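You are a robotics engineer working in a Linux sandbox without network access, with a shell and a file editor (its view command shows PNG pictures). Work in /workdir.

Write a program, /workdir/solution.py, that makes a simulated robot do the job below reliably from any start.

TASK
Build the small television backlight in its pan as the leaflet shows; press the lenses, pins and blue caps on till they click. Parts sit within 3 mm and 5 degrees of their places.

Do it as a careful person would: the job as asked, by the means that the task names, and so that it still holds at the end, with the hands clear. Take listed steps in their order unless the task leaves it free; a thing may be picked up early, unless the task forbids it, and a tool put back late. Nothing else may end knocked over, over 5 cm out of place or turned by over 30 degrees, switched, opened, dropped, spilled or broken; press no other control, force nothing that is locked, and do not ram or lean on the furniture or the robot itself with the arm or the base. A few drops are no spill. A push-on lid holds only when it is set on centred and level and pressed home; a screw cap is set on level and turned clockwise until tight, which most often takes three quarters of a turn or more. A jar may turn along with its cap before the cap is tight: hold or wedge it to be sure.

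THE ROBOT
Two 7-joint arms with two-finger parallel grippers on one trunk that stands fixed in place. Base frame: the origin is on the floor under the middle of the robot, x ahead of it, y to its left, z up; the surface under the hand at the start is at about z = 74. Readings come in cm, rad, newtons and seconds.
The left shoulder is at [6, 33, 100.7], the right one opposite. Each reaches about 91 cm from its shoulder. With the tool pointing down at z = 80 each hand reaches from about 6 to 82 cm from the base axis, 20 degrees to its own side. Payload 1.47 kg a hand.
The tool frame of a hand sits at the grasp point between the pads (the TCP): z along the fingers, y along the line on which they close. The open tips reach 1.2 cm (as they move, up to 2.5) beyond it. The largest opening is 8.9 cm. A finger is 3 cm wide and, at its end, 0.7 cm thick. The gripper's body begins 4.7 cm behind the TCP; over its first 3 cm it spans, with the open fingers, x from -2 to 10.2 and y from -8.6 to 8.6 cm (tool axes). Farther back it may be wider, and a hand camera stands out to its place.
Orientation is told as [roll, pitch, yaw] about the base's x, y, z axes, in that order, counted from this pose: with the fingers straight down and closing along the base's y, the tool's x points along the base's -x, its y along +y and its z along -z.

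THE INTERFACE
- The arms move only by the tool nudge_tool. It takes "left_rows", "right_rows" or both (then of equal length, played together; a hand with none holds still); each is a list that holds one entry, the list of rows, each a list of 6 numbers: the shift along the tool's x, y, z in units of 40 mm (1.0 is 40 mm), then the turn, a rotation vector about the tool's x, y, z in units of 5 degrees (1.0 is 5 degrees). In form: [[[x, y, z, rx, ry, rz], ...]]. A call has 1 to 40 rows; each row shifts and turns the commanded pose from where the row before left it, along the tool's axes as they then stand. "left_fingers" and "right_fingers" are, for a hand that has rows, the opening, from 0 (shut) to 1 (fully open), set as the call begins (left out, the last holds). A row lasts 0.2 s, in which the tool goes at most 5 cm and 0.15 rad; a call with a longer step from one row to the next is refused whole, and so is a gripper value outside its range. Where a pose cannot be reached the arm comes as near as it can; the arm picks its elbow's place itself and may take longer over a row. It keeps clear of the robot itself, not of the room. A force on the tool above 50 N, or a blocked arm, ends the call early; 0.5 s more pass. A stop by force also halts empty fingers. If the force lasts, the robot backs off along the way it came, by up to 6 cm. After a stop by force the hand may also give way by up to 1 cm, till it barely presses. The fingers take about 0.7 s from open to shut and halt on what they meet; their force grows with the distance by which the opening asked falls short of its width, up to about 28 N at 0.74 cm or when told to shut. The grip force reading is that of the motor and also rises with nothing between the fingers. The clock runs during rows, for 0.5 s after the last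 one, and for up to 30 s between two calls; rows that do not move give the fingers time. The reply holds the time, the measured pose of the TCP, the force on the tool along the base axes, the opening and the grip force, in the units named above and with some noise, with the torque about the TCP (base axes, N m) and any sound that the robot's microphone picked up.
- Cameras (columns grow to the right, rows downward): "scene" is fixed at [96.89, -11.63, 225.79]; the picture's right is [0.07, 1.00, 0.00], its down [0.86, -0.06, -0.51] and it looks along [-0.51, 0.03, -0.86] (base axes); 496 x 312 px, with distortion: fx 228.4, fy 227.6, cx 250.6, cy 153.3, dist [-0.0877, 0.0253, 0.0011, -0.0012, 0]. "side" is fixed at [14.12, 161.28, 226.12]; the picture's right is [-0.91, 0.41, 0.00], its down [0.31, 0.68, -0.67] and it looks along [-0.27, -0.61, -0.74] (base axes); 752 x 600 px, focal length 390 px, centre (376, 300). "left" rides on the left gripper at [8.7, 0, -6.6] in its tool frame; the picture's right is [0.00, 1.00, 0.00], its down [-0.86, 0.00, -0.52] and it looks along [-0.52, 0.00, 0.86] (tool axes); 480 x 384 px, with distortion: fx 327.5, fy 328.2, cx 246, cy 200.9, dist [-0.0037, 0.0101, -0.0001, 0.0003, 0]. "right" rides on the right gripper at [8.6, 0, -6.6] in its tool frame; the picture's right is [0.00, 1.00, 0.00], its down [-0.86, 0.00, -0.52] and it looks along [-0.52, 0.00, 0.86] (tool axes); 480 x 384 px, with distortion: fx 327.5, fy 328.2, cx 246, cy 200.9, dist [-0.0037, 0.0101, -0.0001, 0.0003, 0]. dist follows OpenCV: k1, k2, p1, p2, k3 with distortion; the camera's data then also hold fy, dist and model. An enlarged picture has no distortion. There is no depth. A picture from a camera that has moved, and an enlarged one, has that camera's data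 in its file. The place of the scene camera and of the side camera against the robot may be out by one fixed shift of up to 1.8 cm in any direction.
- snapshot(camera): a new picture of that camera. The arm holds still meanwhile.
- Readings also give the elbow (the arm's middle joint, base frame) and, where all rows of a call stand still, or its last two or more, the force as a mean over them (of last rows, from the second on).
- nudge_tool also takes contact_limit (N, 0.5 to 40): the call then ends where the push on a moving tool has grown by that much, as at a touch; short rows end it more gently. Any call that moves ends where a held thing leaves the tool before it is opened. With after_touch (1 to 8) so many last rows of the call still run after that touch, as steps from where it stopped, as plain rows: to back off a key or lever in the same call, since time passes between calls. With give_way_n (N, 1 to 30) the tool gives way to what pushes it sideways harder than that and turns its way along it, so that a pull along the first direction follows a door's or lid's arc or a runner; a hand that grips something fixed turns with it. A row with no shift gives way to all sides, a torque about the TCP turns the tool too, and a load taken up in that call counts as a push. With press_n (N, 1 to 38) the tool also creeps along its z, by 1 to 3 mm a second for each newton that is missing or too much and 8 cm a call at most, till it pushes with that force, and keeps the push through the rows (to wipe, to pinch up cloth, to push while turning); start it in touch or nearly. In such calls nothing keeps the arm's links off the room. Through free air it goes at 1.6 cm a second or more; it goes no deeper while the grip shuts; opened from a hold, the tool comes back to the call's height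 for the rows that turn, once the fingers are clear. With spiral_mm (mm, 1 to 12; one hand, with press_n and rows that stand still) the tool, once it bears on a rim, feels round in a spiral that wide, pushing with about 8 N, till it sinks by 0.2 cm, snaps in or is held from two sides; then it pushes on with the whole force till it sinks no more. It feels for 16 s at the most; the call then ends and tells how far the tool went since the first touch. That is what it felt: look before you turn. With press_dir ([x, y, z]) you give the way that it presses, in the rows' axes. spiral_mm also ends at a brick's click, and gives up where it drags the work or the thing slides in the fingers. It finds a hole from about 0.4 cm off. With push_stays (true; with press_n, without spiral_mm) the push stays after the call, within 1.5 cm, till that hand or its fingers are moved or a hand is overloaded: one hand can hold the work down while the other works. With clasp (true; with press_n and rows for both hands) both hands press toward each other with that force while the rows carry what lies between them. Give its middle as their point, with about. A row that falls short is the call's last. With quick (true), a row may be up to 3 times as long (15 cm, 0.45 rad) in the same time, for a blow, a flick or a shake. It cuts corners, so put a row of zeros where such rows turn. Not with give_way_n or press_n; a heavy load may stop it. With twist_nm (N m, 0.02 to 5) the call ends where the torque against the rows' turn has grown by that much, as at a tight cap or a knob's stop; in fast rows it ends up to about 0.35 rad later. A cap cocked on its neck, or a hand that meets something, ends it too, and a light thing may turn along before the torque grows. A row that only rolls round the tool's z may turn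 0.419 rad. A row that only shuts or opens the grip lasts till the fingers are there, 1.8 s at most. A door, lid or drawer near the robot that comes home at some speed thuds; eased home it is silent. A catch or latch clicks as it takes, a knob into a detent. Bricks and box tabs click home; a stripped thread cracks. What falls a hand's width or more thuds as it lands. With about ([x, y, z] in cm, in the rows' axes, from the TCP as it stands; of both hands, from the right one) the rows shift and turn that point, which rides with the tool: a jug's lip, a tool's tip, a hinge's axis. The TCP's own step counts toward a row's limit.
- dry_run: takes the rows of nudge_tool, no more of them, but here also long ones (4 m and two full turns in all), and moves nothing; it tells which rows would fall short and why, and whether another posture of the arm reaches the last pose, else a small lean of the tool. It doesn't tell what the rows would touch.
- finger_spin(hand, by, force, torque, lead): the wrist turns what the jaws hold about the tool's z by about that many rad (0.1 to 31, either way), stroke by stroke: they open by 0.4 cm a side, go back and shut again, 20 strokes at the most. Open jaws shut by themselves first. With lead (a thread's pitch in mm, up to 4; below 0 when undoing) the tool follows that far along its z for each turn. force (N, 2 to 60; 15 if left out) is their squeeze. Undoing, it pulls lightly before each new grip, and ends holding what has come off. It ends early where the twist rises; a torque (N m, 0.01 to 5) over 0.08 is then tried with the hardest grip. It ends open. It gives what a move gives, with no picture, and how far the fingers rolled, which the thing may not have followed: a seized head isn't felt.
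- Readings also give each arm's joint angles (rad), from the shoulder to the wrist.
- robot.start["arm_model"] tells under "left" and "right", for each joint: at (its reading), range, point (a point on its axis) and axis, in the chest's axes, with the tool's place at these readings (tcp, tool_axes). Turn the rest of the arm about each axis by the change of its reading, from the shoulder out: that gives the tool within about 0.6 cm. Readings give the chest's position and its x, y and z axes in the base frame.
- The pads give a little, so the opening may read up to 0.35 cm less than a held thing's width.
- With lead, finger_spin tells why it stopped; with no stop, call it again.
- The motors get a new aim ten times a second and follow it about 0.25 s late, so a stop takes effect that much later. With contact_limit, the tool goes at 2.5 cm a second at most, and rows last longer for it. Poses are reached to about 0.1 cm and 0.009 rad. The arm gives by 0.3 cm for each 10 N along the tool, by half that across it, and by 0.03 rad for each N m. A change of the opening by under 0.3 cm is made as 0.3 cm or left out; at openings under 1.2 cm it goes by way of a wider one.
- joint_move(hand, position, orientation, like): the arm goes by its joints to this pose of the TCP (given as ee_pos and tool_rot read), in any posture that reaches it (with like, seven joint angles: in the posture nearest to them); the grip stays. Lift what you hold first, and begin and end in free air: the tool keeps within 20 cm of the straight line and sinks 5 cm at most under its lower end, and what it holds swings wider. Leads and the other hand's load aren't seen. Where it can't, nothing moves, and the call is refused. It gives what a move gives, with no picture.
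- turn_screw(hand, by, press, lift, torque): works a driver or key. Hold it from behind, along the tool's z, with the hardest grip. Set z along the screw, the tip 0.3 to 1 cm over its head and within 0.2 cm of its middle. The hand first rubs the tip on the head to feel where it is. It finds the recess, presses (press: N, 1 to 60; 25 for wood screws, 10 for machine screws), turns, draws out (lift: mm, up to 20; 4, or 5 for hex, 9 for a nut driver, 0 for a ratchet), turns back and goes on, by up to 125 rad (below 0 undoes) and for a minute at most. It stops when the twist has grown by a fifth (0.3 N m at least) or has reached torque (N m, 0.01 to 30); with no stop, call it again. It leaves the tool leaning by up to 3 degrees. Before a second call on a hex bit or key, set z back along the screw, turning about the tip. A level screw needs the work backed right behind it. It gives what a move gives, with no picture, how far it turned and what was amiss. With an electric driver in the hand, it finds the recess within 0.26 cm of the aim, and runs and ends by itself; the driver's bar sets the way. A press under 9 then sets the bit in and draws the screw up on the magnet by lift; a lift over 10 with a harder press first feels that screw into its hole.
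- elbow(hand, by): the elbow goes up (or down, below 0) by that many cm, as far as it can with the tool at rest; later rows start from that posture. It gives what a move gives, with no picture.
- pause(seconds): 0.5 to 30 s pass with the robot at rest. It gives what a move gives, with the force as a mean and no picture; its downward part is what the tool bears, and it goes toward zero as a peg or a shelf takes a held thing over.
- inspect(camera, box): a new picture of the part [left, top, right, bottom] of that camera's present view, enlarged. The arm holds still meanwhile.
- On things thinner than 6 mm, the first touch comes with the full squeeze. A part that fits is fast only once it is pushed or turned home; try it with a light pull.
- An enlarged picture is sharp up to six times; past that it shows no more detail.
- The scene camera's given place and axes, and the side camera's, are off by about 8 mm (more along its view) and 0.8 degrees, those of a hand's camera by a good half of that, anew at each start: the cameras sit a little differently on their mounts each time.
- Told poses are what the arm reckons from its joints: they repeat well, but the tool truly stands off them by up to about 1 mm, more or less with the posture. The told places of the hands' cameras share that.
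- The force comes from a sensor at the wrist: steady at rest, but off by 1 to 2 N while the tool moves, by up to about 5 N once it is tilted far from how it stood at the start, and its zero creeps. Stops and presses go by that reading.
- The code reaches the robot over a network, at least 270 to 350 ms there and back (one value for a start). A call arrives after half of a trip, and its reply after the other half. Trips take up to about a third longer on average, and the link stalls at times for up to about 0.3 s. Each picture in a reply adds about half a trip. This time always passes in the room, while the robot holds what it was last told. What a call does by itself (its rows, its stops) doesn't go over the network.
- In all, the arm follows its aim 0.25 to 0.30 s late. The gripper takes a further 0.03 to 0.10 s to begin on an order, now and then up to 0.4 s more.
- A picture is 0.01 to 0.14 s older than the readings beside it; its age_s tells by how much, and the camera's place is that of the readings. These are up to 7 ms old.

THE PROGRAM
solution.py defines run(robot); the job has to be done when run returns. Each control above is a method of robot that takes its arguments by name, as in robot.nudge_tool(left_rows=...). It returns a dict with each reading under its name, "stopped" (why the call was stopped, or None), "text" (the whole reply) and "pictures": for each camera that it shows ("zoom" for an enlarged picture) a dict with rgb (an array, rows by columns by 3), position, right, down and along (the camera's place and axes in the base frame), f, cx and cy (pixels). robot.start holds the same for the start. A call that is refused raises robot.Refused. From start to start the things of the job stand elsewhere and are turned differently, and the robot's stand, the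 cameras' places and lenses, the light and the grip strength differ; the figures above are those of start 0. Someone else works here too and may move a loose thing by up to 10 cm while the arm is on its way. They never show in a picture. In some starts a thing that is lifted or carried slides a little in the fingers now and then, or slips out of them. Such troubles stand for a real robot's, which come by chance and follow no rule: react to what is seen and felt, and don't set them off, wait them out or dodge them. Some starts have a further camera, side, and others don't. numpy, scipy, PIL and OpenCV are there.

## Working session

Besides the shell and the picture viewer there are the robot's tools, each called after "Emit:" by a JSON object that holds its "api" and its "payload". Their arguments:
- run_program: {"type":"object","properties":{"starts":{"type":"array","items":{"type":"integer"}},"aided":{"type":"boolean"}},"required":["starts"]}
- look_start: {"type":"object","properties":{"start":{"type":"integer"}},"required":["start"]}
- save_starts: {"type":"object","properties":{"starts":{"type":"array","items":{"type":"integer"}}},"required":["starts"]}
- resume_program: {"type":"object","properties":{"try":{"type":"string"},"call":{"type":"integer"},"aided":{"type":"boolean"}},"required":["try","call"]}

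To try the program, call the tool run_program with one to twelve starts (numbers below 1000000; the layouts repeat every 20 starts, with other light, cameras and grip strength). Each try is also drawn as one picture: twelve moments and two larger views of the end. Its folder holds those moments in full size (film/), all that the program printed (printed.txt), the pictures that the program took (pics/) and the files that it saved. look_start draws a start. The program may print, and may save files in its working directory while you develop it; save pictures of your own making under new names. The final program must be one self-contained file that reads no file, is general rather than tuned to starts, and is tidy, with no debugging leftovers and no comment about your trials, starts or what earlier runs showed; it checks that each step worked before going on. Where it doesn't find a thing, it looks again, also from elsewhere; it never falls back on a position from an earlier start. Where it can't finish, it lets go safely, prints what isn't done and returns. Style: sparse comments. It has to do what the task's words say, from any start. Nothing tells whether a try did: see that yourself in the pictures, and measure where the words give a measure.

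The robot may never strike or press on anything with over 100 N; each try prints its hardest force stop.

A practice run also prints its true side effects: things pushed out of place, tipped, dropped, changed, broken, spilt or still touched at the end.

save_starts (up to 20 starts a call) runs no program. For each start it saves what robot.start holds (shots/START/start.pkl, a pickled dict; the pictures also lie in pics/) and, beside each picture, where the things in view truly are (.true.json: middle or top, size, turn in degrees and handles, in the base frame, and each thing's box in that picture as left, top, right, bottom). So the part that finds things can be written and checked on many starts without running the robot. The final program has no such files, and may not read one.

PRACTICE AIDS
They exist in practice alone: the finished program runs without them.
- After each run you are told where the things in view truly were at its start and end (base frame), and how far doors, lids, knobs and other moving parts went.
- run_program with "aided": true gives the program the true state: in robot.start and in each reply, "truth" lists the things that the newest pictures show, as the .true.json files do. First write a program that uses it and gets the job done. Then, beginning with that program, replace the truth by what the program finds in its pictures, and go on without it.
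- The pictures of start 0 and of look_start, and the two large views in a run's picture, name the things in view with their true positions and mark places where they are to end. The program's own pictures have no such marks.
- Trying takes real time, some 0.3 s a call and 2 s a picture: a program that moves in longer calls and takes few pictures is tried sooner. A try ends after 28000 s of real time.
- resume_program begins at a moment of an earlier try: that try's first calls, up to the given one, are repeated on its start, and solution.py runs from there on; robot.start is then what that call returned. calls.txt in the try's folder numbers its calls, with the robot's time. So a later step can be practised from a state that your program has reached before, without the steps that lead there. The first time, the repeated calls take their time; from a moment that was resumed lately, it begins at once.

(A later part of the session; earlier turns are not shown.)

```bash
cd /workdir; cat src/10_geometry.py src/20_view.py src/22_edges.py
```

```text
"""Builds the small television backlight: strips, lenses, reflector, pins, diffuser, frame, caps."""
import copy
import functools
import itertools

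import cv2
import numpy as np
from scipy.optimize import least_squares
from scipy.spatial.transform import Rotation

UP = np.array([0.0, 0.0, 1.0])
EX, EY = np.array([1.0, 0.0, 0.0]), np.array([0.0, 1.0, 0.0])


def vec(*a):
    return np.array(a, float)


def unit(v):
    return v / (np.linalg.norm(v, axis=-1, keepdims=True) + 1e-12)


def norm(v):
    return float(np.linalg.norm(v))


def turn(rotvec):
    return cv2.Rodrigues(np.asarray(rotvec, float))[0]


def rotvec_of(rot):
    return Rotation.from_matrix(rot).as_rotvec()


def rot_x(deg):
    return turn(EX * np.radians(deg))


def rot_y(deg):
    return turn(EY * np.radians(deg))


def rot_z(deg):
    return turn(UP * np.radians(deg))


def wrap(deg, period=360.0):
    return (deg + period / 2) % period - period / 2


def heading(v):
    return float(np.degrees(np.arctan2(v[1], v[0])))


def angle(a, b):
    return float(np.degrees(np.arccos(np.clip(unit(a) @ unit(b), -1, 1))))


def flat(v):
    return vec(v[0], v[1], 0.0)


def aim(az, tilt=0.0, roll=0.0):
    """Tool axes with the camera side facing azimuth az; a positive tilt raises that side."""
    return rot_z(az) @ np.diag([1.0, -1.0, -1.0]) @ rot_y(tilt) @ rot_x(roll)


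def upright(axis):
    """The smallest rotation that takes z to axis."""
    k = np.cross(UP, axis)
    if norm(k) < 1e-6:
        return np.eye(3) if axis[2] > 0 else rot_x(180)
    return turn(unit(k) * np.radians(angle(UP, axis)))


class Pose:
    def __init__(self, p=(0, 0, 0), rot=None):
        self.p = np.array(p, float)
        self.R = np.eye(3) if rot is None else np.array(rot, float)

    def __call__(self, points):
        return np.asarray(points, float) @ self.R.T + self.p

    def __matmul__(self, other):
        return Pose(self(other.p), self.R @ other.R)

    def inv(self):
        return Pose(-self.R.T @ self.p, self.R.T)

    def shifted(self, d):
        return Pose(self.p + d, self.R)

    def stepped(self, x):
        return Pose(self.p + x[:3], turn(x[3:6]) @ self.R)

    @property
    def yaw(self):
        return heading(self.R[:, 0])

    @property
    def axis(self):
        return self.R[:, 2]


def lying(x, y, z, yaw=0.0):
    return Pose((x, y, z), rot_z(yaw))


def box_points(low, high, step):
    """Points on the faces of a box."""
    axes = [np.linspace(a, b, max(2, int(np.ceil((b - a) / step)) + 1)) for a, b in zip(low, high)]
    grid = np.stack(np.meshgrid(*axes, indexing="ij"), -1).reshape(-1, 3)
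    return grid[np.any(np.isclose(grid, low) | np.isclose(grid, high), axis=1)]
class View:
    """A picture with its camera; pose maps camera axes (right, down, along) to the base frame."""

    def __init__(self, pic, fix=None):
        self.rgb = np.ascontiguousarray(pic["rgb"][..., :3])
        self.f = vec(pic["f"], pic.get("fy") or pic["f"])
        self.c = vec(pic["cx"], pic["cy"]) - 0.5
        dist = pic.get("dist")
        self.dist = np.zeros(5) if dist is None else np.array(dist, float)
        axes = np.array([pic["right"], pic["down"], pic["along"]], float).T
        self.told = Pose(pic["position"], Rotation.from_matrix(axes).as_matrix())
        self.pose = self.told if fix is None else self.told @ fix
        self.size = vec(self.rgb.shape[1], self.rgb.shape[0])
        self.hidden = np.zeros(self.rgb.shape[:2], np.uint8)
        self.blurs = {}

    def pixels(self, q):
        xy = q[..., :2] / np.maximum(q[..., 2:], 1e-3)
        if self.dist.any():
            k1, k2, p1, p2, _ = self.dist
            x, y = xy[..., 0], xy[..., 1]
            r2 = np.minimum(x * x + y * y, 2.0)
            radial = 1 + k1 * r2 + k2 * r2 * r2
            xy = np.stack([x * radial + 2 * p1 * x * y + p2 * (r2 + 2 * x * x),
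                           y * radial + p1 * (r2 + 2 * y * y) + 2 * p2 * x * y], -1)
        return xy * self.f + self.c

    def project(self, points):
        return self.pixels((np.asarray(points, float) - self.pose.p) @ self.pose.R)

    def rays(self, uv):
        uv = np.asarray(uv, float)
        q = np.concatenate([(uv - self.c) / self.f, np.ones(uv.shape[:-1] + (1,))], -1)
        for _ in range(3 if self.dist.any() else 0):
            q[..., :2] += (uv - self.pixels(q)) / self.f
        return unit(q @ self.pose.R.T)

    def at_height(self, uv, z):
        d = self.rays(uv)
        return self.pose.p + d * ((z - self.pose.p[2]) / np.minimum(d[..., 2:], -1e-3))

    def holds(self, uv, margin=0.0):
        inside = np.all((uv >= margin) & (uv <= self.size - 1 - margin), axis=-1)
        k = np.clip(np.round(uv), 0, self.size - 1).astype(int)
        return inside & (self.hidden[k[..., 1], k[..., 0]] == 0)

    def cover(self, points):
        """Leaves out what lies behind the hull of these points."""
        uv = np.round(np.clip(self.project(points), -9e3, 9e3)).astype(np.int32)
        cv2.fillConvexPoly(self.hidden, cv2.convexHull(uv), 1)

    def sample(self, uv, blur=0.0):
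        blur = round(blur, 1)
        if blur not in self.blurs:
            image = self.rgb.astype(np.float32)
            self.blurs[blur] = cv2.GaussianBlur(image, (0, 0), blur) if blur else image
        uv = np.clip(uv, -5, 2000).astype(np.float32)
        grid = uv.reshape(len(uv), -1, 2)
        out = cv2.remap(self.blurs[blur], grid, None, cv2.INTER_LINEAR, borderMode=cv2.BORDER_REPLICATE)
        return out.reshape(uv.shape[:-1] + (3,))
# An edge sample is a row: point, tangent, side (1 where brighter on the left, seen from above;
# -1 where darker; 0 where either) and the way it has to face to be seen.
def line(a, b, side=1, facing=(0, 0, 0), step=0.3):
    a, b = np.array(a, float), np.array(b, float)
    n = max(2, int(round(norm(b - a) / step)))
    points = a + (b - a) * ((np.arange(n) + 0.5) / n)[:, None]
    return np.hstack([points, np.tile(np.r_[unit(b - a), side, facing], (n, 1))])


def loop(corners, z, side=1, step=0.3):
    pairs = zip(corners, list(corners[1:]) + [corners[0]])
    return np.vstack([line((*a, z), (*b, z), side, step=step) for a, b in pairs])


def oblong(a, b, x=0.0, y=0.0):
    return [(x - a, y - b), (x + a, y - b), (x + a, y + b), (x - a, y + b)]


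def ring(x, y, z, r, side=1, n=16):
    a = np.arange(n) * 2 * np.pi / n
    c, s, o = np.cos(a), np.sin(a), np.zeros(n)
    return np.c_[x + r * c, y + r * s, o + z, -s, c, o, o + side, o, o, o]


class Shape:
    def __init__(self, *parts):
        self.rows = np.vstack(parts)

    def edges(self, eye):
        return self.rows[np.sum((eye - self.rows[:, :3]) * self.rows[:, 7:], axis=1) >= 0]


class Trace:
    """The contrast across each edge sample of a shape as seen in one view."""

    def __init__(self, view, rel, shape, reach):
        rows = shape.edges(rel.inv().p)
        q = rel(rows[:, :3])
        uv = view.pixels(q)
        keep = view.holds(uv, 2) & (q[:, 2] > 2)
        self.view, self.total = view, len(rows)
        self.rows, self.uv, q = rows[keep], uv[keep], q[keep]
        self.count = len(self.rows)
        if not self.count:
            return
        along = unit(view.pixels(q + 0.01 * self.rows[:, 3:6] @ rel.R.T) - self.uv)
        self.normal = np.c_[along[:, 1], -along[:, 0]]
        self.scale = view.f[0] / np.median(q[:, 2])
        self.step = max(0.5, reach * self.scale / 16)
        half = int(max(reach * self.scale, 2.0) / self.step) + 2
        self.offsets = np.arange(-half + 1, half) * self.step
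        blur = max(0.7, 0.8 * self.step, view.f[0] / 1300)
        across = np.arange(-half, half + 1)[None, :, None] * self.step * self.normal[:, None]
        profile = sum(view.sample(self.uv[:, None] + across + k * blur * along[:, None], blur)
                      for k in (-1.5, 0, 1.5)) / 3
        slope = (profile[:, 2:] - profile[:, :-2]) * (1.25 * np.hypot(blur, 0.7) / self.step)
        side = self.rows[:, 6:7]
        self.contrast = np.where(side == 0, np.sqrt(np.mean(slope ** 2, axis=2)),
                                 np.maximum(side * (slope @ vec(0.5, 0.35, 0.15)), 0))
        g = np.pad(self.contrast, ((0, 0), (1, 1)), constant_values=1e3)
        before, here, after = g[:, :-2], g[:, 1:-1], g[:, 2:]
        peak = (here > before) & (here >= after)
        bend = np.where(peak, before - 2 * here + after, -1.0)
        self.at = self.offsets + peak * self.step * 0.5 * (before - after) / bend
        self.strength = peak * here ** 2 / (here ** 2 + 12.0 ** 2) * (here / (here.max(1, keepdims=True) + 1e-6)) ** 0.3

    def shift(self, rel):
        return np.sum((self.view.pixels(rel(self.rows[:, :3])) - self.uv) * self.normal, axis=1)

    def nearest(self, shift, width):
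        miss = self.at - shift[:, None]
        pull = self.strength * np.exp(-0.5 * (miss / width) ** 2)
        k = np.arange(self.count), pull.argmax(1)
        return miss[k], pull[k]

    def votes(self, shifts, width):
        near = np.exp(-0.5 * ((self.offsets[:, None] - self.offsets) / width) ** 2)
        field = (self.strength[:, :, None] * near).max(1)
        k = np.round((shifts - self.offsets[0]) / self.step).astype(int)
        inside = (k >= 0) & (k < len(self.offsets))
        return np.sum(inside * field[np.arange(self.count)[:, None], np.clip(k, 0, len(self.offsets) - 1)], axis=0)


def align(scene, spread, reaches, tries=0):
    """Finds the x that lays the shapes of scene(x), a list of (view, shape-to-camera pose, shape), on their edges."""
    spread = np.array(spread, float)
    free = np.flatnonzero(spread)
    x, cover = np.zeros(len(spread)), np.diag(spread[free] ** 2)
    rng = np.random.default_rng(0)
    for level, reach in enumerate(reaches):
        traces = [Trace(view, rel, shape, reach) for view, rel, shape in scene(x)]
        used = [k for k, t in enumerate(traces) if t.count]
        if not used:
            return x, traces, spread
        nudged = [scene(x + 1e-3 * spread[j] * np.eye(len(x))[j]) for j in free]
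        slopes = {k: np.stack([traces[k].shift(s[k][1]) for s in nudged], 1) / (1e-3 * spread[free]) for k in used}
        step, widths = np.zeros(len(free)), (0.5, 0.35, 0.25, 0.25)
        prior = 1 / spread[free] ** 2
        if tries and level < max(1, len(reaches) - 1):
            moves = np.vstack([slopes[k] / (0.6 * reach * traces[k].scale) for k in used])
            scatter = np.linalg.cholesky(np.linalg.inv(moves.T @ moves * len(free) / len(moves) + np.diag(prior)))
            best = step[:, None]
            for shrink in (1.0, 0.5, 0.25):
                trials = np.hstack([best, np.repeat(best, tries // best.shape[1], 1)])
                trials[:, best.shape[1]:] += shrink * scatter @ rng.normal(size=trials[:, best.shape[1]:].shape)
                votes = sum(traces[k].votes(slopes[k] @ trials, max(1.0, (0.07 + 0.1 * shrink) * reach * traces[k].scale))
                            for k in used)
                best = trials[:, np.argsort(-votes * np.exp(-0.01 * prior @ (x[free, None] + trials) ** 2))[:6]]
            step, widths = best[:, 0], (0.2, 0.15, 0.12)
        for width in widths:
            info = np.diag(prior)
            pull = -info @ (x[free] + step)
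            for k in used:
                t, slope = traces[k], slopes[k]
                miss, weight = t.nearest(slope @ step, max(0.8, width * reach * t.scale))
                weight = weight / max(0.7, 0.02 * t.scale, 0.1 * reach * t.scale) ** 2
                info += slope.T @ (slope * weight[:, None])
                pull += slope.T @ (weight * miss)
            cover = np.linalg.inv(info)
            step = step + cover @ pull
        x[free] += step
    error = np.zeros(len(x))
    error[free] = np.sqrt(np.diag(cover))
    return x, [Trace(view, rel, shape, 0.12) for view, rel, shape in scene(x)], error


def support(traces):
    """The share of the edge samples in view that lie on an edge, and the share that is in view."""
    hits = sum(t.nearest(np.zeros(t.count), max(0.9, 0.035 * t.scale))[1].sum() for t in traces if t.count)
    count = sum(t.count for t in traces)
    return hits / max(count, 1), max([t.count / max(t.total, 1) for t in traces], default=0.0)


def fit(views, shape, pose, spread, reaches=(0.5, 0.2, 0.1), tries=600, axes=Pose()):
    """The pose, told in these axes, near the given one that suits the views; spread is its leeway in cm and degrees."""
    spread = np.r_[spread[:3], np.radians(spread[3:])]
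    eyes = [v.pose.inv() @ axes for v in views]
    x, traces, error = align(lambda x: [(v, e @ pose.stepped(x), shape) for v, e in zip(views, eyes)],
                             spread, reaches, tries)
    found = pose.stepped(x)
    found.score, found.seen = support(traces)
    found.error = np.r_[error[:3], np.degrees(error[3:])]
    return found


class Revolved:
    """A round part; its profile lists (radius, height) from the bottom up. Of a clear one only the outline counts."""

    def __init__(self, profile, *marks, clear=False):
        self.r, self.z = np.array(profile, float).T
        self.steps = np.arange(-2.19 if clear else 0.03, 2.2, 0.06)
        self.rows = np.vstack([ring(0, 0, z, r, 0, max(10, int(56 * r))) for r, z in profile] + list(marks))

    def inside(self, points):
        z = points[..., 2]
        limit = np.interp(z, self.z + 1e-4 * np.arange(len(self.z)), self.r) - 0.012
        return (np.hypot(points[..., 0], points[..., 1]) < limit) & (z > self.z[0] + 0.01) & (z < self.z[-1] - 0.01)

    def edges(self, eye):
        rows = [self.rows[np.sum((eye - self.rows[:, :3]) * self.rows[:, 7:], axis=1) >= 0]]
        for r0, r1, z0, z1 in zip(self.r, self.r[1:], self.z, self.z[1:]):
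            if z1 - z0 < 0.14:
                continue
            c = (r0 + (r1 - r0) / (z1 - z0) * (eye[2] - z0)) / (np.hypot(eye[0], eye[1]) + 1e-6)
            for a in np.arctan2(eye[1], eye[0]) + np.arccos(c) * vec(-1, 1) if abs(c) < 1 else ():
                out = vec(np.cos(a), np.sin(a), 0)
                rows.append(line(r0 * out + z0 * UP, r1 * out + z1 * UP, 0, step=0.1))
        rows = np.vstack(rows)
        ahead = rows[:, None, :3] + unit(eye - rows[:, :3])[:, None] * self.steps[:, None]
        return rows[~self.inside(ahead).any(1)]
```

```bash
cd /workdir; cat src/24_parts.py src/25_heights.py src/26_survey.py
```

```text
FLOOR, BED, SOCKET, RIM, POST_TOP = 0.3, 0.55, 0.8, 2.7, 4.7
BEDS = (-6.4, 0.0, 6.4)
LEDS = [(u, v) for u in BEDS for v in (-2.7, 2.7)]
PEGS = [(u, v) for u in BEDS for v in (-4.5, 4.5)]
SOCKETS = [(-3.2, 0.0), (3.2, 0.0)]
POSTS = [(u, v) for u in (-10.6, 10.6) for v in (-6.6, 6.6)]
STANDS = [(u, v) for u in (-10.0, -6.0, -2.0) for v in (-2.5, 2.5)]


def slab(a, b, z, x=0.0, y=0.0):
    """Points that cover a level oblong."""
    u, v = np.meshgrid(np.linspace(-a, a, int(a / 0.035) + 2), np.linspace(-b, b, int(b / 0.035) + 2))
    return np.c_[u.ravel() + x, v.ravel() + y, np.zeros(u.size) + z]


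@functools.lru_cache(None)
def disc(r, z, x=0.0, y=0.0):
    points = slab(r, r, z)
    return points[np.hypot(points[:, 0], points[:, 1]) <= r] + (x, y, 0)


def border(a, b, width, z):
    points = slab(a, b, z)
    return points[(np.abs(points[:, 0]) >= a - width) | (np.abs(points[:, 1]) >= b - width)]


def spun(profile):
    heights = np.arange(profile[0][1], profile[-1][1] + 0.01, 0.06)
    radii = np.interp(heights, [z + 1e-4 * k for k, (_, z) in enumerate(profile)], [r for r, _ in profile])
    return np.vstack([disc(r + 0.02, z) for r, z in zip(radii, heights)])


def seen_from(rows, way):
    rows[:, 7:] = way
    return rows


class Kind:
    """A kind of thing: its edges, points that cover it, and the height at which it is searched for."""

    def __init__(self, name, shape, solid, level=0.0, period=180):
        self.name, self.shape, self.solid, self.level, self.period = name, shape, np.vstack(solid), level, period
        self.hull = box_points(self.solid.min(0) * vec(1, 1, 0) + min(0, self.solid[:, 2].min()) * UP, self.solid.max(0), 99)
        self.middle = self.hull.mean(0)
        self.round = isinstance(shape, Revolved)
        rows = shape.rows[:, :3]
        self.underside = rows if self.round else np.vstack([rows, self.solid[::max(7, len(self.solid) // 300)]]) * vec(1, 1, 0)


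def round_kind(name, profile, *marks, clear=False):
    return Kind(name, Revolved(profile, *marks, clear=clear), [spun(profile)], profile[-1][1] / 2)


def reflector_solid():
    points = slab(9.87, 5.87, 0)
    inside = np.minimum(9.87 - np.abs(points[:, 0]), 5.87 - np.abs(points[:, 1]))
    points[:, 2] = np.clip(2.0 - 2.05 * inside, 0.1, 1.78)
    return points


def diffuser_outline():
    half = [(-10.3, -7.12), (10.3, -7.12), (10.3, -6.3), (11.12, -6.3), (11.12, -1.22), (13.32, -1.22),
            (13.32, 1.22), (11.12, 1.22), (11.12, 6.3), (10.3, 6.3)]
    return half + [(-x, -y) for x, y in half]


RIM_EDGES = np.vstack([loop(oblong(11.27, 7.27), RIM - 0.01), loop(oblong(10.01, 6.01), RIM - 0.01, -1)])
BED_EDGES = np.vstack([loop(oblong(0.51, 5.0, u), BED - 0.01) for u in BEDS]
                      + [ring(u, v, SOCKET, 0.21, -1, 8) for u, v in SOCKETS])
PAN = Kind("pan", Shape(RIM_EDGES, BED_EDGES),
           [slab(10, 6, FLOOR), border(11.3, 7.3, 1.3, RIM)] + [slab(0.5, 5.0, BED, u) for u in BEDS]
           + [disc(0.6, SOCKET, *p) for p in SOCKETS] + [disc(0.18, 1.1, *p) for p in PEGS]
           + [disc(0.27, POST_TOP, *p) for p in POSTS], RIM)
STRIP = Kind("strip", Shape(loop(oblong(5.096, 0.896), 0.16, step=0.25),
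                            *[ring(u, 0, 0.16, 0.23, -1, 8) for u in (-4.5, 4.5)],
                            *[ring(u, 0, 0.17, 0.21, 0, 8) for u in (-1.2, 1.2)],
                            *[ring(u, 0, 0.2, 0.245, 0, 8) for u in (-2.7, 2.7)]),
             [slab(5.1, 0.9, 0.16), disc(0.25, 0.3, -2.7), disc(0.25, 0.3, 2.7)], 0.8)
REFLECTOR = Kind("reflector", Shape(loop(oblong(9.87, 5.87), 1.77),
                                    *[ring(u, v, 0.11, 1.01, 0, 20) for u, v in LEDS],
                                    *[ring(u, v, 0.11, 0.35, -1, 8) for u, v in PEGS],
                                    *[ring(u, v, 0.11, 0.31, -1, 8) for u, v in SOCKETS]),
                 [reflector_solid()], 1.77)
DIFFUSER = Kind("diffuser", Shape(loop(diffuser_outline(), 0.15, step=0.25)),
                [slab(11.1, 6.3, 0.2), slab(10.3, 7.1, 0.2), slab(13.3, 1.2, 0.2)], 2.15)
BLOCK = Kind("block under the diffuser", DIFFUSER.shape, [slab(9.5, 5.5, 0.0)])
FRAME = Kind("frame", Shape(loop(oblong(11.4, 7.4), 0.87, 0), loop(oblong(9.8, 5.8), 0.87, 0),
                            *[ring(u, v, 0.88, 0.3, -1, 10) for u, v in POSTS]), [border(11.4, 7.4, 1.6, 0.9)], 0.87)
BOARD = Kind("peg board", Shape(loop(oblong(12.46, 4.97), 0.78), *[ring(2.0, v, 1.1, 0.65, -1, 12) for v in (-2.5, 2.5)],
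                                *[ring(u, v, 0.96, 0.2, -1, 5) for u in (6.0, 10.0) for v in (-2.5, 2.5)]),
             [slab(12.5, 5, 0.8)] + [disc(0.65, 1.4, *p) for p in STANDS + [(2.0, -2.5), (2.0, 2.5)]]
             + [disc(0.2, 1.5, u, v) for u in (6.0, 10.0) for v in (-2.5, 2.5)], 0.8, 360)
REST = Kind("strip rest", Shape(loop(oblong(7.96, 4.96), 0.72), *[loop(oblong(7.46, 0.36, 0, v), 1.52) for v in (-4.0, 4.0)]),
            [slab(8, 5, 0.8)] + [slab(7.5, 0.37, 1.6, 0, v) for v in (-4.0, 4.0)], 0.8)
LENS = round_kind("lens", [(0.88, 0.0), (0.88, 0.6), (0.72, 0.79)], clear=True)
PIN = round_kind("pin", [(0.096, -0.48), (0.2, -0.33), (0.2, 0.0), (0.7, 0.0), (0.7, 0.13), (0.42, 0.13),
                         (0.42, 1.07), (0.39, 1.07), (0.07, 1.72)])
CAP = round_kind("cap", [(0.65, 0.0), (0.65, 1.19)], seen_from(ring(0, 0, 0, 0.39, 0, 20), -UP))
AREA = (vec(30.0, -82.0), vec(100.0, 56.0))
CELL = 0.1


def grid(step, z):
    x, y = np.meshgrid(*[a + step * np.arange(round((b - a) / step)) for a, b in zip(*AREA)], indexing="ij")
    return np.stack([x, y, np.full_like(x, z)], -1)


def cells(points):
    last = np.round((AREA[1] - AREA[0]) / CELL) - 1
    k = np.clip(np.round((np.asarray(points)[..., :2] - AREA[0]) / CELL), 0, last).astype(int)
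    return k[..., 0], k[..., 1]


def swell(field, radius):
    return cv2.dilate(field, cv2.getStructuringElement(cv2.MORPH_ELLIPSE, (2 * int(round(radius / CELL)) + 1,) * 2))


class Thing:
    def __init__(self, kind, pose):
        self.kind, self.pose = kind, pose
        self.seat = None
        self.views, self.missed, self.tries, self.cramped = [], [], 0, False

    @property
    def middle(self):
        return self.pose(self.kind.middle)


class Heights:
    """How high things stand over each spot of the bench."""

    def __init__(self, ground, things):
        self.z = ground.copy()
        for thing in things:
            points = thing.pose(thing.kind.solid)
            tops = np.maximum(points[:, 2], ground[cells(points)] + 0.08)
            np.maximum.at(self.z, cells(points), tops.astype(np.float32))
        self.close, self.wide = swell(self.z, 0.1), swell(self.z, 0.7)

    def at(self, points):
        return self.z[cells(points)]

    def gap(self, points, wide=False):
        return float(np.min(points[:, 2] - (self.wide if wide else self.close)[cells(points)]))

    def shade(self, view, table):
        """The pixels of a view that show something standing on the bench."""
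        h, w = view.rgb.shape[:2]
        rays = view.rays(np.stack(np.meshgrid(np.arange(0.5, w, 2), np.arange(0.5, h, 2)), -1))
        mask = np.zeros(rays.shape[:2], bool)
        for z in table + vec(0.04, 0.7, 1.2, 1.7, 2.15, 2.65, 3.7, 4.6):
            mask |= self.close[cells(view.pose.p + rays * (z - view.pose.p[2]) / np.minimum(rays[..., 2:], -1e-3))] >= z
        return cv2.resize(cv2.dilate(mask.astype(np.uint8), np.ones((2, 2), np.uint8)), (w, h)) > 0
def plan_views(views, step, z, blur=0.0):
    """Each view laid flat at height z: its colours, where it has any, and where it looks the most steeply."""
    points = grid(step, z)
    layers, slants = [], []
    for view in views:
        uv = view.project(points)
        valid = view.holds(uv, 1) & ((points - view.pose.p) @ view.pose.axis > 5)
        valid = cv2.erode(valid.astype(np.uint8), np.ones((5, 5), np.uint8)) > 0
        layers.append((view.sample(uv, blur), valid))
        slants.append(np.where(valid, np.linalg.norm((points - view.pose.p)[..., :2], axis=-1), 1e3))
    steepest = np.argmin(slants, axis=0)
    return [(image, valid, valid & (steepest == k)) for k, (image, valid) in enumerate(layers)]


def peaks(score, radius, count, floor):
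    score = score.astype(np.float32)
    top = (score >= cv2.dilate(score, np.ones((2 * radius + 1,) * 2, np.uint8))) & (score > floor)
    return sorted(map(tuple, np.argwhere(top)), key=lambda k: -score[k])[:count]


def outlines(views, kind, table, count, step=0.2):
    """Places and turns at which the kind's outline shows best."""
    z = table + kind.level
    slope = np.zeros(grid(step, z).shape[:2] + (2,), np.float32)
    for image, _, mine in plan_views(views, step, z, 0.8):
        grey = image @ np.float32([0.5, 0.35, 0.15])
        slope[mine] = np.stack([cv2.Sobel(grey, cv2.CV_32F, *d, scale=0.25) for d in ((0, 1), (1, 0))], -1)[mine]
    slope /= np.sqrt(np.sum(slope ** 2, -1, keepdims=True) + 8.0 ** 2)
    ways = [np.maximum(slope @ np.float32([np.cos(a), np.sin(a)]), 0) ** 4 for a in np.arange(24) * np.pi / 12]
    ways += [np.maximum(ways[k], ways[(k + 12) % 24]) for k in range(24)]
    pad, (nx, ny) = int(16 / step), slope.shape[:2]
    ways = [np.pad(cv2.blur(cv2.dilate(w, np.ones((3, 3), np.uint8)), (3, 3)), pad) for w in ways]
    rows = kind.shape.edges(1e3 * UP)
    rows = rows[::max(1, len(rows) // 90)]
    best, turns = np.zeros((nx, ny), np.float32), np.zeros((nx, ny))
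    for yaw in np.arange(0, kind.period, 3.0):
        cells = np.round(rows[:, :3] @ rot_z(yaw).T / step).astype(int) + pad
        bins = np.round((np.degrees(np.arctan2(rows[:, 4], rows[:, 3])) + yaw + np.where(rows[:, 6] < 0, -90, 90)) / 15)
        score = np.zeros((nx, ny), np.float32)
        for (i, j, _), k in zip(cells, bins.astype(int) % 24 + 24 * (rows[:, 6] == 0)):
            score += ways[k][i:i + nx, j:j + ny]
        turns[score > best] = yaw
        best = np.maximum(best, score)
    return [lying(*(AREA[0] + step * np.array(k)), table, turns[k]) for k in peaks(best / len(rows), 4, count, 0.2)]


def showing(views, kind, pose, count=4):
    """The views that show the most of a thing, the nearest first."""
    corners = pose(np.vstack([kind.hull, kind.middle]))
    shares = [np.mean(v.holds(v.project(corners))) for v in views]
    order = sorted(range(len(views)), key=lambda k: norm(views[k].pose.p - pose.p) - 20 * shares[k])
    return [views[k] for k in order if shares[k] > 0.3][:count]


def find_large(views, kind, table, taken=()):
    """The best fit of a large kind, away from the places that others have taken."""
    found = []
    for guess in [g for g in outlines(views, kind, table, 16) if all(norm(flat(g.p - p)) > 6 for p in taken)][:6]:
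        for base in (2.0, 0.0) if kind is DIFFUSER else (0.0,):
            near = showing(views, kind, guess.shifted(base * UP))
            if near:
                p = near[0].at_height(near[0].project(guess.p + kind.level * UP), table + kind.level - (kind is DIFFUSER) * (2 - base))
                found.append(fit(near, kind.shape, Pose(flat(p) + (table + base) * UP, guess.R),
                                 (0.5, 0.5, 0.1, 0.4, 0.4, 2.5), (0.9, 0.35, 0.15)))
    return sorted([pose for pose in found if pose.score > 0.5 and pose.seen > 0.4], key=lambda pose: -pose.score)[:1]


YELLOW, BLUE, WHITE = vec(0.5, 0.5, -1.0), vec(-1.0, 0.0, 1.0), vec(0.55, 0.0, 0.45)


def spots(view, hue, radius, z, floor, spare=0, skip=None):
    """Pixels that stand out in this hue against a ring round them, of which so many twelfths may be alike."""
    scale = view.f[0] / norm(view.at_height(view.c, z) - view.pose.p)
    shrink = min(1.0, 10.0 / (radius * scale))
    image = cv2.resize(view.rgb, None, fx=shrink, fy=shrink, interpolation=cv2.INTER_AREA)
    r = radius * scale * shrink
    field = cv2.GaussianBlur(np.log(image.astype(np.float32) + 10) @ np.float32(hue), (0, 0), 0.12 * r)
    pad, (h, w) = int(r) + 1, field.shape
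    if skip is not None and not skip.all():
        skip = cv2.resize(skip.astype(np.uint8), (w, h)) > 0
        field[skip] = np.median(field[~skip])
    wide = np.pad(field, pad, mode="edge")
    offsets = [np.round(pad + r * vec(np.cos(a), np.sin(a))).astype(int) for a in np.arange(12) * np.pi / 6]
    excess = field - np.sort([wide[i:i + h, j:j + w] for i, j in offsets], axis=0)[-1 - spare]
    score = cv2.GaussianBlur(np.maximum(excess, 0), (0, 0), 0.15 * r)
    found = [((vec(j, i) + 0.5) / shrink - 0.5, float(score[i, j])) for i, j in peaks(score, int(0.4 * r), 60, floor)]
    return [(uv, strength) for uv, strength in found if view.holds(uv, 2)]


def tint(views, points, hue):
    """The mean hue at each of the points, over the views that show it."""
    total, count = 0, 0
    for view in views:
        uv = view.project(points)
        total = total + np.log(view.sample(uv[None], 0.5)[0] + 10) @ hue * view.holds(uv)
        count = count + view.holds(uv)
    return np.where(count > 0, total / np.maximum(count, 1), np.nan)


def lit(views, pose):
    """How many of a strip's two LEDs stand out in yellow."""
    yellow = tint(views, pose([(u + d, 0, 0.25) for u in (-2.7, 2.7) for d in (0, -0.7, 0.7)]), YELLOW).reshape(2, 3)
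    return int(np.sum(yellow[:, 0] - np.fmax(yellow[:, 1], yellow[:, 2]) > 0.2))


def led_pairs(views, table):
    guesses = []
    for view in views:
        leds = [(view.at_height(uv, table + 1.0), s) for uv, s in spots(view, YELLOW, 0.55, table + 1.0, 0.15, 1)]
        for k, (a, first) in enumerate(leds):
            for b, second in leds[:k]:
                if 4.2 < norm(b - a) < 6.2:
                    guess = Pose((a + b) / 2, rot_z(heading(b - a)))
                    guess.score, guess.view = min(first, second), view
                    guesses.append(guess)
    return distinct(guesses, 0.6, 8)


def find_strips(views, table):
    guesses = led_pairs(views, table)
    for guess in outlines(views, STRIP, table, 12):
        guess = guess.shifted(STRIP.level * UP)
        guesses += [guess] if showing(views, STRIP, guess) else []
    found = []
    for guess in guesses:
        near = showing(views, STRIP, guess, 3) or [guess.view]
        source, fits = getattr(guess, "view", near[0]), []
        for z in (0.0, 0.7, 1.5):
            p = source.at_height(source.project(guess.p), table + z + 0.2) - 0.2 * UP
            pose = fit(near, STRIP.shape, Pose(p, guess.R), (0.3, 0.3, 0.4, 10, 10, 3), (0.7, 0.35, 0.2, 0.12))
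            pose.lit = lit(near, pose)
            if pose.lit and pose.p[2] > table - 0.4 and pose.score > 0.7 - 0.2 * pose.lit:
                pose.score += 0.3 * (pose.lit - 2)
                fits.append(pose)
        found += fits
    sure = distinct([pose for pose in found if pose.lit == 2], 1.0, 15)
    return distinct(sure + [p for p in found if all(norm(flat(p.p - q.p)) > 2.2 for q in sure)], 1.0, 15)


def find_covered_strips(views, table, heights):
    """Strips of which only a part shows between other things."""
    open_views = [copy.copy(view) for view in views]
    for view in open_views:
        view.hidden = view.hidden | heights.shade(view, table)
    found = []
    for guess in outlines(views, STRIP, table, 60):
        near = showing(open_views, STRIP, guess, 3)
        if near and np.mean(heights.at(guess(STRIP.solid)) > table + 0.05) < 0.75:
            pose = fit(near, STRIP.shape, guess, (0.5, 0.5, 0.05, 1, 1, 3), (0.9, 0.35, 0.15))
            middle, sides = [tint(near, pose([(u, v, 0.16) for u in np.arange(-5, 5, 0.3) for v in across]), WHITE)
                             for across in ((-0.55, 0.55), (-1.3, 1.3))]
            if pose.score > 0.55 and np.sum(middle - sides > 0.25) > max(12, 0.8 * np.sum(np.isfinite(middle - sides))):
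                found.append(pose)
    return distinct(found, 2.0)


def distinct(poses, apart, turned=180):
    kept = []
    for pose in sorted(poses, key=lambda p: -p.score):
        if all(norm(flat(pose.p - q.p)) > apart or abs(wrap(pose.yaw - q.yaw, 180)) > turned for q in kept):
            kept.append(pose)
    return kept


def bare_bench(views, table):
    """Where some view shows the bench's own colour, which has less red than anything that stands on it."""
    bare = np.zeros(grid(2 * CELL, table).shape[:2], bool)
    for image, valid, _ in plan_views(views, 2 * CELL, table, 1.0):
        red = np.log((image[..., 0] + 10) / (image[..., 1] + 10))
        if valid.any():
            bare |= valid & (red < np.percentile(red[valid], 15) + 0.11) & (image[..., 1] > 35)
    return cv2.resize(bare.astype(np.uint8), None, fx=2, fy=2, interpolation=cv2.INTER_NEAREST)


def stances(kind):
    """Turns from which to start the fit of a round part."""
    leans = (0, 40, 75, 106, 180) if kind is PIN else (0, 90, 180)
    return [rot_z(az) @ rot_y(lean) for lean in leans for az in (range(0, 360, 30) if lean % 180 else (0,))]


def resting(kind, rot, point, z):
    """The pose with the part's middle over the point and its lowest spot at height z."""
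    r, h = kind.shape.r, kind.shape.z
    low = np.min(h * rot[2, 2] - r * np.sqrt(max(0.0, 1 - rot[2, 2] ** 2)))
    return Pose(vec(*(point - rot @ kind.middle)[:2], z - low), rot)


def silhouette(view, kind, pose):
    mask = np.zeros(view.rgb.shape[:2], np.uint8)
    rings = [view.project(pose(ring(0, 0, z, r)[:, :3])) for r, z in zip(kind.shape.r, kind.shape.z)]
    for a, b in zip(rings, rings[1:]):
        cv2.fillConvexPoly(mask, cv2.convexHull(np.round(np.clip(8 * np.vstack([a, b]), -3e4, 3e4)).astype(np.int32)), 1, shift=3)
    return mask


def overlap(views, kind, pose):
    """How well the part's silhouette matches a patch of its own colour."""
    shares = []
    for view in views:
        inside = silhouette(view, kind, pose)
        reach = int(0.4 * view.f[0] / norm(pose.p - view.pose.p)) + 1
        about = cv2.dilate(inside, np.ones((2 * reach + 1,) * 2, np.uint8)) > view.hidden
        inside, values = inside[about] > 0, np.log(view.rgb[about] + 10.0) @ (BLUE if kind is CAP else WHITE)
        if inside.sum() > 20 and (~inside).sum() > 20:
            own, other = np.percentile(values[inside], 60), np.median(values[~inside])
            patch = values > other + max(0.4 * (own - other), 0.08)
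            shares.append(np.sum(patch & inside) / np.sum(patch | inside))
    return float(np.mean(shares)) if shares else 0.0


def fit_round(views, kind, point, base, known=None):
    """The best pose of a round part that the first view shows at this point, resting at about this height."""
    uv, fits = views[0].project(point), []
    for rot in stances(kind):
        pose = resting(kind, rot, point, base)
        pose = resting(kind, rot, views[0].at_height(uv, pose(kind.middle)[2]), base)
        lean = 0.5 if kind is not PIN and abs(rot[2, 2]) > 0.9 else 8.0
        fits.append(fit(views[:2], kind.shape, pose, (0.2, 0.2, 0.1, lean, lean, 10), (0.45, 0.2), 120))
    fits = sorted(fits, key=lambda f: -f.score)[:5] + ([] if known is None else [known])
    fits = [fit(views, kind.shape, f, (0.1, 0.1, 0.1, 3, 3, 5), (0.2, 0.1), 120) for f in fits]
    for pose in fits:
        pose.score = np.sqrt(pose.score * overlap(views, kind, pose))
    return max(fits, key=lambda f: f.score)


def round_guesses(views, kind, heights, table, shaded):
    """Spots that have a round kind's size and hue, the clearest first; shaded leaves out what is known."""
    guesses = []
    hue, radius = (BLUE, 1.15) if kind is CAP else (WHITE, 1.5)
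    for view in views:
        skip = (view.hidden > 0) | (shaded and heights.shade(view, table))
        for uv, strength in spots(view, hue, radius, table + 0.6, 0.14, 3, skip):
            ray = view.at_height(np.tile(uv, (40, 1)), table + 0.6 + np.linspace(3.9, 0, 40)[:, None])
            hit = np.r_[ray[:-1, 2] - 0.6 <= heights.at(ray[:-1]), True]
            guess = Pose(ray[-1 if shaded else np.argmax(hit)])
            guess.score, guess.view = strength, view
            guesses.append(guess)
    return distinct(guesses, 0.8)


def find_on_stands(views, board):
    """The lenses that sit on their stands on the peg board."""
    found = []
    for u, v in STANDS + [(2.0, -2.5), (2.0, 2.5)]:
        guess = Pose(board((u, v, 1.4)))
        near = showing(views, LENS, guess, 3)
        pose = fit(near, LENS.shape, guess, (0.2, 0.2, 0.05, 0, 0, 0), (0.35, 0.15)) if near else None
        if pose and overlap(near, LENS, pose) > 0.5:
            found.append(pose)
    return found
```

```bash
cd /workdir; cat src/28_bench.py src/30_hand.py
```

```text
COUNTS = {PAN: 1, BOARD: 1, REST: 1, DIFFUSER: 1, FRAME: 1, REFLECTOR: 1, STRIP: 3, LENS: 6, PIN: 2, CAP: 4}


class Bench:
    """What is known of the work top and of the things on it."""

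    def __init__(self, table):
        self.table = table
        self.things, self.ruled_out = [], []
        self.bare, self.covered = np.zeros((2,) + grid(CELL, 0).shape[:2], np.uint8)
        self.level = np.full(self.bare.shape, table, np.float32)
        self.ground = self.level

    def all(self, kind):
        return [t for t in self.things if t.kind is kind]

    def loose(self, kind):
        return [t for t in self.all(kind) if t.seat is None]

    def missing(self, kind):
        return COUNTS[kind] - len(self.all(kind))

    @property
    def pan(self):
        return self.all(PAN)[0]

    def move_pan(self, pose):
        self.pan.pose = pose
        for thing in self.things:
            if thing.seat is not None:
                thing.pose = pose @ thing.seat

    def heights(self, *without):
        return Heights(self.ground, [t for t in self.things if t not in without])

    @property
    def known(self):
        return self.bare | swell(self.covered, 1.2)

    @property
    def top(self):
        """Where there is bench to bear a thing."""
        return self.bare | (1 - swell(1 - swell(self.bare | self.covered, 1.0), 1.0)) & self.known

    def chart(self, views):
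        """Takes whatever is neither bare bench nor a known thing, and lies behind the front edge, as an obstacle."""
        self.bare |= bare_bench(views, self.table)
        self.covered |= Heights(self.level, self.things).z > self.table
        known = self.known
        strange = (1 - known) & np.maximum.accumulate(known, axis=0)
        strange = swell(1 - swell(1 - strange, 1.3), 1.3)
        depth = cv2.distanceTransform(strange, cv2.DIST_L2, 3) * CELL
        self.ground = self.level + strange * np.minimum(1.5 + 2.5 * depth, 12.0)

    def add(self, kind, poses):
        for pose in sorted(poses, key=lambda p: -p.score):
            thing = Thing(kind, pose)
            others = [t.middle for t in self.things if t.kind is kind or t.kind.round and kind.round]
            others += [p for k, p in self.ruled_out if k is kind]
            if kind is STRIP:
                others += [t.pose((u, 0, 0)) for t in self.all(kind) if t.seat is not None
                           and abs(wrap(t.pose.yaw - pose.yaw, 180)) < 10 for u in np.arange(-6.0, 6.1)]
            if self.missing(kind) > 0 and all(norm(flat(thing.middle - p)) > 0.9 for p in others):
                self.things.append(thing)
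                if kind is DIFFUSER and pose.p[2] > self.table + 1 and not self.all(BLOCK):
                    self.things.append(Thing(BLOCK, pose))

    def find(self, views, kind, thorough=False):
        """Adds the things of a kind that the views show; thorough also looks on and under other things."""
        if self.missing(kind) <= 0:
            return
        if kind.round:
            if kind is LENS and self.all(BOARD):
                self.add(kind, find_on_stands(views, self.all(BOARD)[0].pose))
            for shaded in (True, False)[:1 + thorough]:
                if self.missing(kind) > 0:
                    self.add(kind, self.find_round(views, kind, shaded))
        elif kind is STRIP:
            self.add(kind, find_strips(views, self.table))
            if self.missing(kind) > 0:
                self.add(kind, find_covered_strips(views, self.table, self.heights()))
        else:
            taken = [t.pose.p for t in self.things if COUNTS.get(t.kind) == 1 and not (thorough and t.kind is PAN)]
            self.add(kind, find_large(views, kind, self.table, [] if thorough else taken))

    def find_round(self, views, kind, shaded):
        heights, found = Heights(self.level, self.things), []
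        placed = [t.middle for t in self.things if t.kind.round and (t.kind is kind or t.kind is not LENS or t.seat is None)]
        known, strange = self.known, self.ground > self.level
        guesses = []
        for guess in round_guesses(views, kind, heights, self.table, shaded):
            about = cells(guess(ring(0, 0, 0, 1.6)[:, :3]))
            if known[about].mean() > 0.4 and strange[about].mean() < 0.2 and all(norm(flat(guess.p - p)) > 0.9 for p in placed):
                guesses.append(guess)
        for guess in guesses[:10 if shaded else 30]:
            near = [guess.view] + [v for v in showing(views, kind, guess, 3) if v is not guess.view][:2]
            pose = fit_round(near, kind, guess.p, guess.p[2] - 0.6)
            if pose.score > 0.5:
                found.append(pose)
        return found
OPEN = 8.9


def tip_at(width):
    """How far the fingertips stand beyond the TCP at this opening."""
    return -2.85 + np.sqrt(5.4 ** 2 - (width / 2 - 0.95) ** 2)


def hand_boxes(width):
    """The hand as boxes (low corner, high corner) in tool axes, the two finger plates first."""
    h, tip = width / 2, tip_at(width)
    halves = [((-1.5, h, tip - 4.0), (1.5, h + 0.76, tip)),
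              ((-1.0, h, tip - 4.5), (1.0, h + 1.4, tip - 1.1)),
              ((-1.6, h, tip - 5.5), (1.6, h + 2.4, tip - 3.2)),
              ((-1.8, h, -5.5), (1.8, 5.5 + 0.35 * width, tip - 5.2))]
    boxes = [box for a, b in halves for box in ((a, b), ((a[0], -b[1], a[2]), (b[0], -a[1], b[2])))]
    boxes += [((-2.2, -6.0, -8.0), (2.2, 6.0, -4.7)), ((2.2, -4.6, -10.0), (10.4, 4.6, -4.7)),
              ((-4.0, -5.5, -24.0), (4.0, 5.5, -8.0))]
    return [(np.array(a, float), np.array(b, float)) for a, b in boxes]


@functools.lru_cache(None)
def hand_points(shut, wide):
    """Points on the hand while it closes from wide to shut: those near the fingertips, and the others."""
    boxes = hand_boxes(wide)
    tip = (tip_at(shut) + tip_at(wide)) / 2
    near = np.vstack([box_points(vec(-1.5, shut / 2 + 0.13, tip - 2.5), vec(1.5, wide / 2 + 0.76, tip), 0.22),
                      box_points(boxes[2][0] + (0, 0.76, 1.4), boxes[2][1], 0.3)])
    return np.vstack([near, near * vec(1, -1, 1)]), np.vstack([box_points(a, b, 1.1) for a, b in boxes[4:]])


def open_fingers():
    h, tip = 4.44, 1.27
    one = np.vstack([line((1.5, h + 0.753, tip - 1.7), (1.5, h + 0.753, tip - 0.4), -1, step=0.16),
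                     line((1.4, h + 0.62, tip - 0.12), (1.4, h + 0.28, tip - 0.12), -1, step=0.06),
                     line((0.9, h + 0.046, tip - 0.12), (-0.9, h + 0.046, tip - 0.12), -1, step=0.18),
                     line((-1.45, h - 0.007, tip - 0.7), (-1.45, h - 0.007, tip - 2.8), -1, step=0.2)])
    return Shape(one, one * vec(1, -1, 1, 1, -1, 1, -1, 1, 1, 1))


def attitude(rot):
    """The (az, tilt, roll) that aim turns into these axes."""
    az, tilt, roll = Rotation.from_matrix(rot @ np.diag([1.0, -1.0, -1.0])).as_euler("ZYX", degrees=True)
    return vec(az, -tilt, roll)


class Setback(Exception):
    """A step didn't work; the part is taken up afresh."""


class Cramped(Setback):
    """The fingers can't get at the part as it lies."""


class Lost(Setback):
    """The part has to be looked for."""

    def __init__(self, thing, why):
        super().__init__(why)
        self.thing = thing


class Arm:
    def __init__(self, robot, side):
        self.robot, self.side = robot, side
        self.sign = 1 if side == "left" else -1
        self.shoulder = vec(*robot.start["chest position"]) + robot.start["arm_model"][side]["point"][0]
        self.clicked = self.dropped = False
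        self.read(robot.start)
        self.goal = self.at
        self.asked = OPEN
        self.lens = View(robot.start["pictures"][side])
        self.mount = self.at.inv() @ self.lens.told
        self.fix, self.calibrated = Pose(), False
        self.load = self.hold = self.grasp = self.origin = None

    def read(self, reply):
        value = lambda name: np.array(reply[f"{self.side}_{name}"], float)
        rot = Rotation.from_euler("xyz", value("tool_rot")).as_matrix() @ np.diag([-1.0, 1.0, -1.0])
        self.at = Pose(value("ee_pos"), rot)
        self.width, self.force, self.joints = float(value("grip_width")), value("force"), value("joint angles")
        self.reply = reply
        self.dropped |= "left the tool" in (reply.get("stopped") or "")
        self.clicked |= any(row.startswith("heard") and ("snap" in row or "click" in row) for row in reply["text"].splitlines())

    @property
    def eye(self):
        return self.mount @ self.fix

    def bearing(self, p):
        return heading(p - self.shoulder)

    def posture(self, p, rot):
        """For many tool poses, with the elbow up: the reach to spare, the wrist's place, its bend and its twist."""
        z, dot = rot[:, :, 2], lambda a, b: np.sum(a * b, axis=1, keepdims=True)
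        hub = p - 24.68 * z
        fore = unit(hub - self.shoulder)
        for k in range(3):
            ahead = unit(fore - dot(fore, z) * z)
            d = hub - 7.6 * ahead - self.shoulder
            span = np.sqrt(dot(d, d))
            slack = 64.89 - span[:, 0] if k == 0 else slack
            along = np.clip((span ** 2 + 29.76 ** 2 - 35.12 ** 2) / (2 * span), -29.76, 29.76)
            fore = unit(d - along * d / span - np.sqrt(29.76 ** 2 - along ** 2) * unit(UP - d * d[:, 2:] / span ** 2))
        bend = np.degrees(np.arccos(np.clip(dot(fore, z)[:, 0], -1, 1)))
        twist = np.degrees(np.arctan2(dot(ahead, rot[:, :, 1]), dot(ahead, rot[:, :, 0]))[:, 0])
        return slack, self.shoulder + d, bend, twist

    def strain(self, p, rot):
        """How awkward each of these tool poses is; infinite where the arm can't take it."""
        slack, _, bend, twist = self.posture(p, rot)
        cost = (twist / 110) ** 4 + 0.4 * np.maximum(4 - slack, 0) + 0.08 * np.maximum(22 - bend, 0)
        return np.where((slack > 0.8) & (np.abs(twist) < 145), cost, np.inf)

    def clearance(self, heights, tool, shut, wide):
        """By how much the hand stands clear above everything at this pose."""
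        near, far = hand_points(round(shut, 1), round(wide, 1))
        gap = heights.gap(tool(near))
        if gap < -2.5:
            return gap
        wrist = self.posture(tool.p[None], tool.R[None])[1] + disc(5.0, -5.5)[::151]
        return min(gap, heights.gap(tool(far), True) - 0.3, heights.gap(wrist, True) - 1.0)

    def play(self, poses, width=None, rest=0, **options):
        """Runs the tool through the poses, one a row; returns whether it got to the end."""
        if width is not None:
            self.asked = width
            options[f"{self.side}_fingers"] = float(np.clip(width / OPEN, 0, 1))
        poses = list(poses) + [poses[-1] if poses else self.goal] * rest
        for k in range(0, len(poses), 40):
            rows = []
            for pose in poses[k:k + 40]:
                step = self.goal.inv() @ pose
                rows.append([float(v) for v in np.r_[step.p / 4, np.degrees(rotvec_of(step.R)) / 5]])
                self.goal = pose
            self.read(self.robot.nudge_tool(**{f"{self.side}_rows": [rows]}, **options))
            if self.reply["stopped"] or "press_n" in options or "out of reach" in self.reply["text"]:
                self.goal = self.at
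                return False
        if norm(self.at.p - self.goal.p) > 0.3 and norm(self.force) < 3.5:
            self.goal = self.at
        return True

    def path(self, start, end, step=4.0, pivot=None):
        """Poses from start to end; the pivot (tool axes) goes straight and the wrist turns its safe way round."""
        pivot = vec(0, 0, 2.5) if pivot is None else pivot
        a, b = attitude(start.R), attitude(end.R)
        for angles, pose in ((a, start), (b, end)):
            bearing = self.bearing(pose.p)
            angles[0] = bearing + wrap(angles[0] - bearing)
        p, q = start(pivot), end(pivot)
        n = int(max(1, np.ceil(norm(q - p) / step), np.ceil(np.abs(b - a).sum() / 7.5)))
        rots = [(t, aim(*(a + t * (b - a)))) for t in np.arange(1, n + 1) / n]
        return [Pose(p + t * (q - p) - rot @ pivot, rot) for t, rot in rots]

    def move(self, *poses, step=4.0, pivot=None, **options):
        ends = (self.goal,) + poses
        return self.play([p for a, b in zip(ends, poses) for p in self.path(a, b, step, pivot)], **options)

    def settle(self, pose, points, tolerance):
        """Takes out what the arm falls short of the pose by, as felt at these points of the tool."""
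        point = points.mean(0)
        for gain in (0.9, 0.7, 0.5, 0.5):
            miss, twist = pose(point) - self.at(point), rotvec_of(pose.R @ self.at.R.T)
            misses = np.abs(pose(points) - self.at(points)).max(0)
            if norm(miss) > 1.0 or norm(misses[:2]) < tolerance and misses[2] < 0.15:
                break
            rot = turn(gain * twist) @ self.goal.R
            self.play([Pose(self.goal(point) + gain * miss - rot @ point, rot)])

    def lower(self, depth, step, limit, sway=0.0):
        """Goes down, circling by the sway, till the depth or a touch; returns whether it touched."""
        n = max(1, int(np.ceil(depth / step)))
        start = self.goal
        rows = [start.shifted(rot_z(50 * k) @ EX * sway * min(1, k / 3, (n - k) / 3) - depth * k / n * UP) for k in range(1, n + 1)]
        return not self.play(rows, contact_limit=limit)

    @property
    def down(self):
        """The way to push for an upright force; its slant makes up for the one at which the arm gives."""
        return unit(-UP - 0.36 * unit(flat(self.at.p - self.shoulder)))

    def press(self, force, rows, poses=(), **options):
        self.play(poses, rest=rows, press_n=force, press_dir=(self.down @ self.goal.R).tolist(), **options)

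    def rise(self, height, step=1.0):
        self.move(self.goal.shifted(height * UP), step=step)

    def grip(self, width):
        self.play([], width=width, rest=3 + int(abs(width - self.width) / 2.5))

    def take(self, thing, grasp):
        self.load, self.hold, self.grasp = thing, self.at.inv() @ thing.pose, grasp
        self.origin, self.held_width, self.dropped = self.at, self.width, False

    def release(self, spare):
        self.load = None
        self.grip(self.width + spare)

    def check_load(self):
        if self.load and (self.dropped or self.width < min(self.held_width, self.grasp.width) - 0.45):
            thing, self.load = self.load, None
            thing.pose = self.at @ self.hold
            raise Lost(thing, "it slipped out of the fingers")

    def is_at(self, pose):
        return norm(self.at.p - pose.p) < 0.7 and norm(rotvec_of(self.at.R @ pose.R.T)) < 0.05

    def unwind(self, pose):
        """Goes to the pose by the joints, with the elbow up and the wrist untwisted."""
        bearing = self.bearing(pose.p)
        twist = wrap(attitude(pose.R)[0] - bearing)
        like = [-self.sign * np.radians(bearing), 0.2, 0.0, 2.0, 0.0, 0.8, self.sign * np.radians(twist)]
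        rpy = Rotation.from_matrix(pose.R @ np.diag([-1.0, 1.0, -1.0])).as_euler("xyz")
        self.read(self.robot.joint_move(hand=self.side, position=pose.p.tolist(), orientation=rpy.tolist(),
                                        like=[float(v) for v in like]))
        self.goal = self.at

    def picture(self, points=None, margin=0.0):
        """A new view, enlarged about the points if there are any."""
        if points is None:
            pic = self.robot.snapshot(camera=self.side)["pictures"][self.side]
        else:
            lens = self.lens
            q = (self.at @ self.eye).inv()(np.reshape(points, (-1, 3)))
            uv, pad = lens.pixels(q), margin * lens.f[0] / max(q[:, 2].min(), 5)
            size = lens.size * np.clip(np.max((np.ptp(uv, axis=0) + 2 * pad) / lens.size), 1 / 6, 1)
            low = np.clip((uv.min(0) + uv.max(0) - size) / 2, 0, lens.size - size)
            box = [int(round(v)) for v in (*low, *(low + size))]
            pic = self.robot.inspect(camera=self.side, box=box)["pictures"]["zoom"]
        view = View(pic, self.fix)
        view.tool = view.told @ self.mount.inv()
        self.mask(view)
        return view

    def mask(self, view):
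        view.hidden[:] = 0
        for low, high in hand_boxes(self.width)[:8]:
            view.cover((view.pose @ self.eye.inv())(box_points(low - 0.02, high + 0.02, 9.0)))

    def calibrate(self, views):
        """Finds how the camera truly sits from the outline of the open fingers in these views."""
        fingers = open_fingers()
        for view in views:
            view.hidden[:] = 0
        scene = lambda x: [(v, (self.mount @ Pose().stepped(x)).inv(), fingers) for v in views[:4]]
        x, traces, _ = align(scene, [0.35, 0.35, 0.7, 0.008, 0.008, 0.008], (1.8, 0.4, 0.15, 0.1), 3000)
        score = support(traces)[0]
        if score > 0.55:
            self.fix, self.calibrated = Pose().stepped(x), True
        for view in views:
            view.pose = view.told @ self.fix
            self.mask(view)

    def facing(self, point, az, tilt, distance, low=0.0):
        """The tool pose from which the camera sees the point at this distance, low degrees under its middle."""
        rot = aim(az, tilt)
        ray = self.eye.R @ vec(0, np.sin(np.radians(low)), np.cos(np.radians(low)))
        return Pose(point - rot @ (self.eye.p + distance * ray), rot)
```

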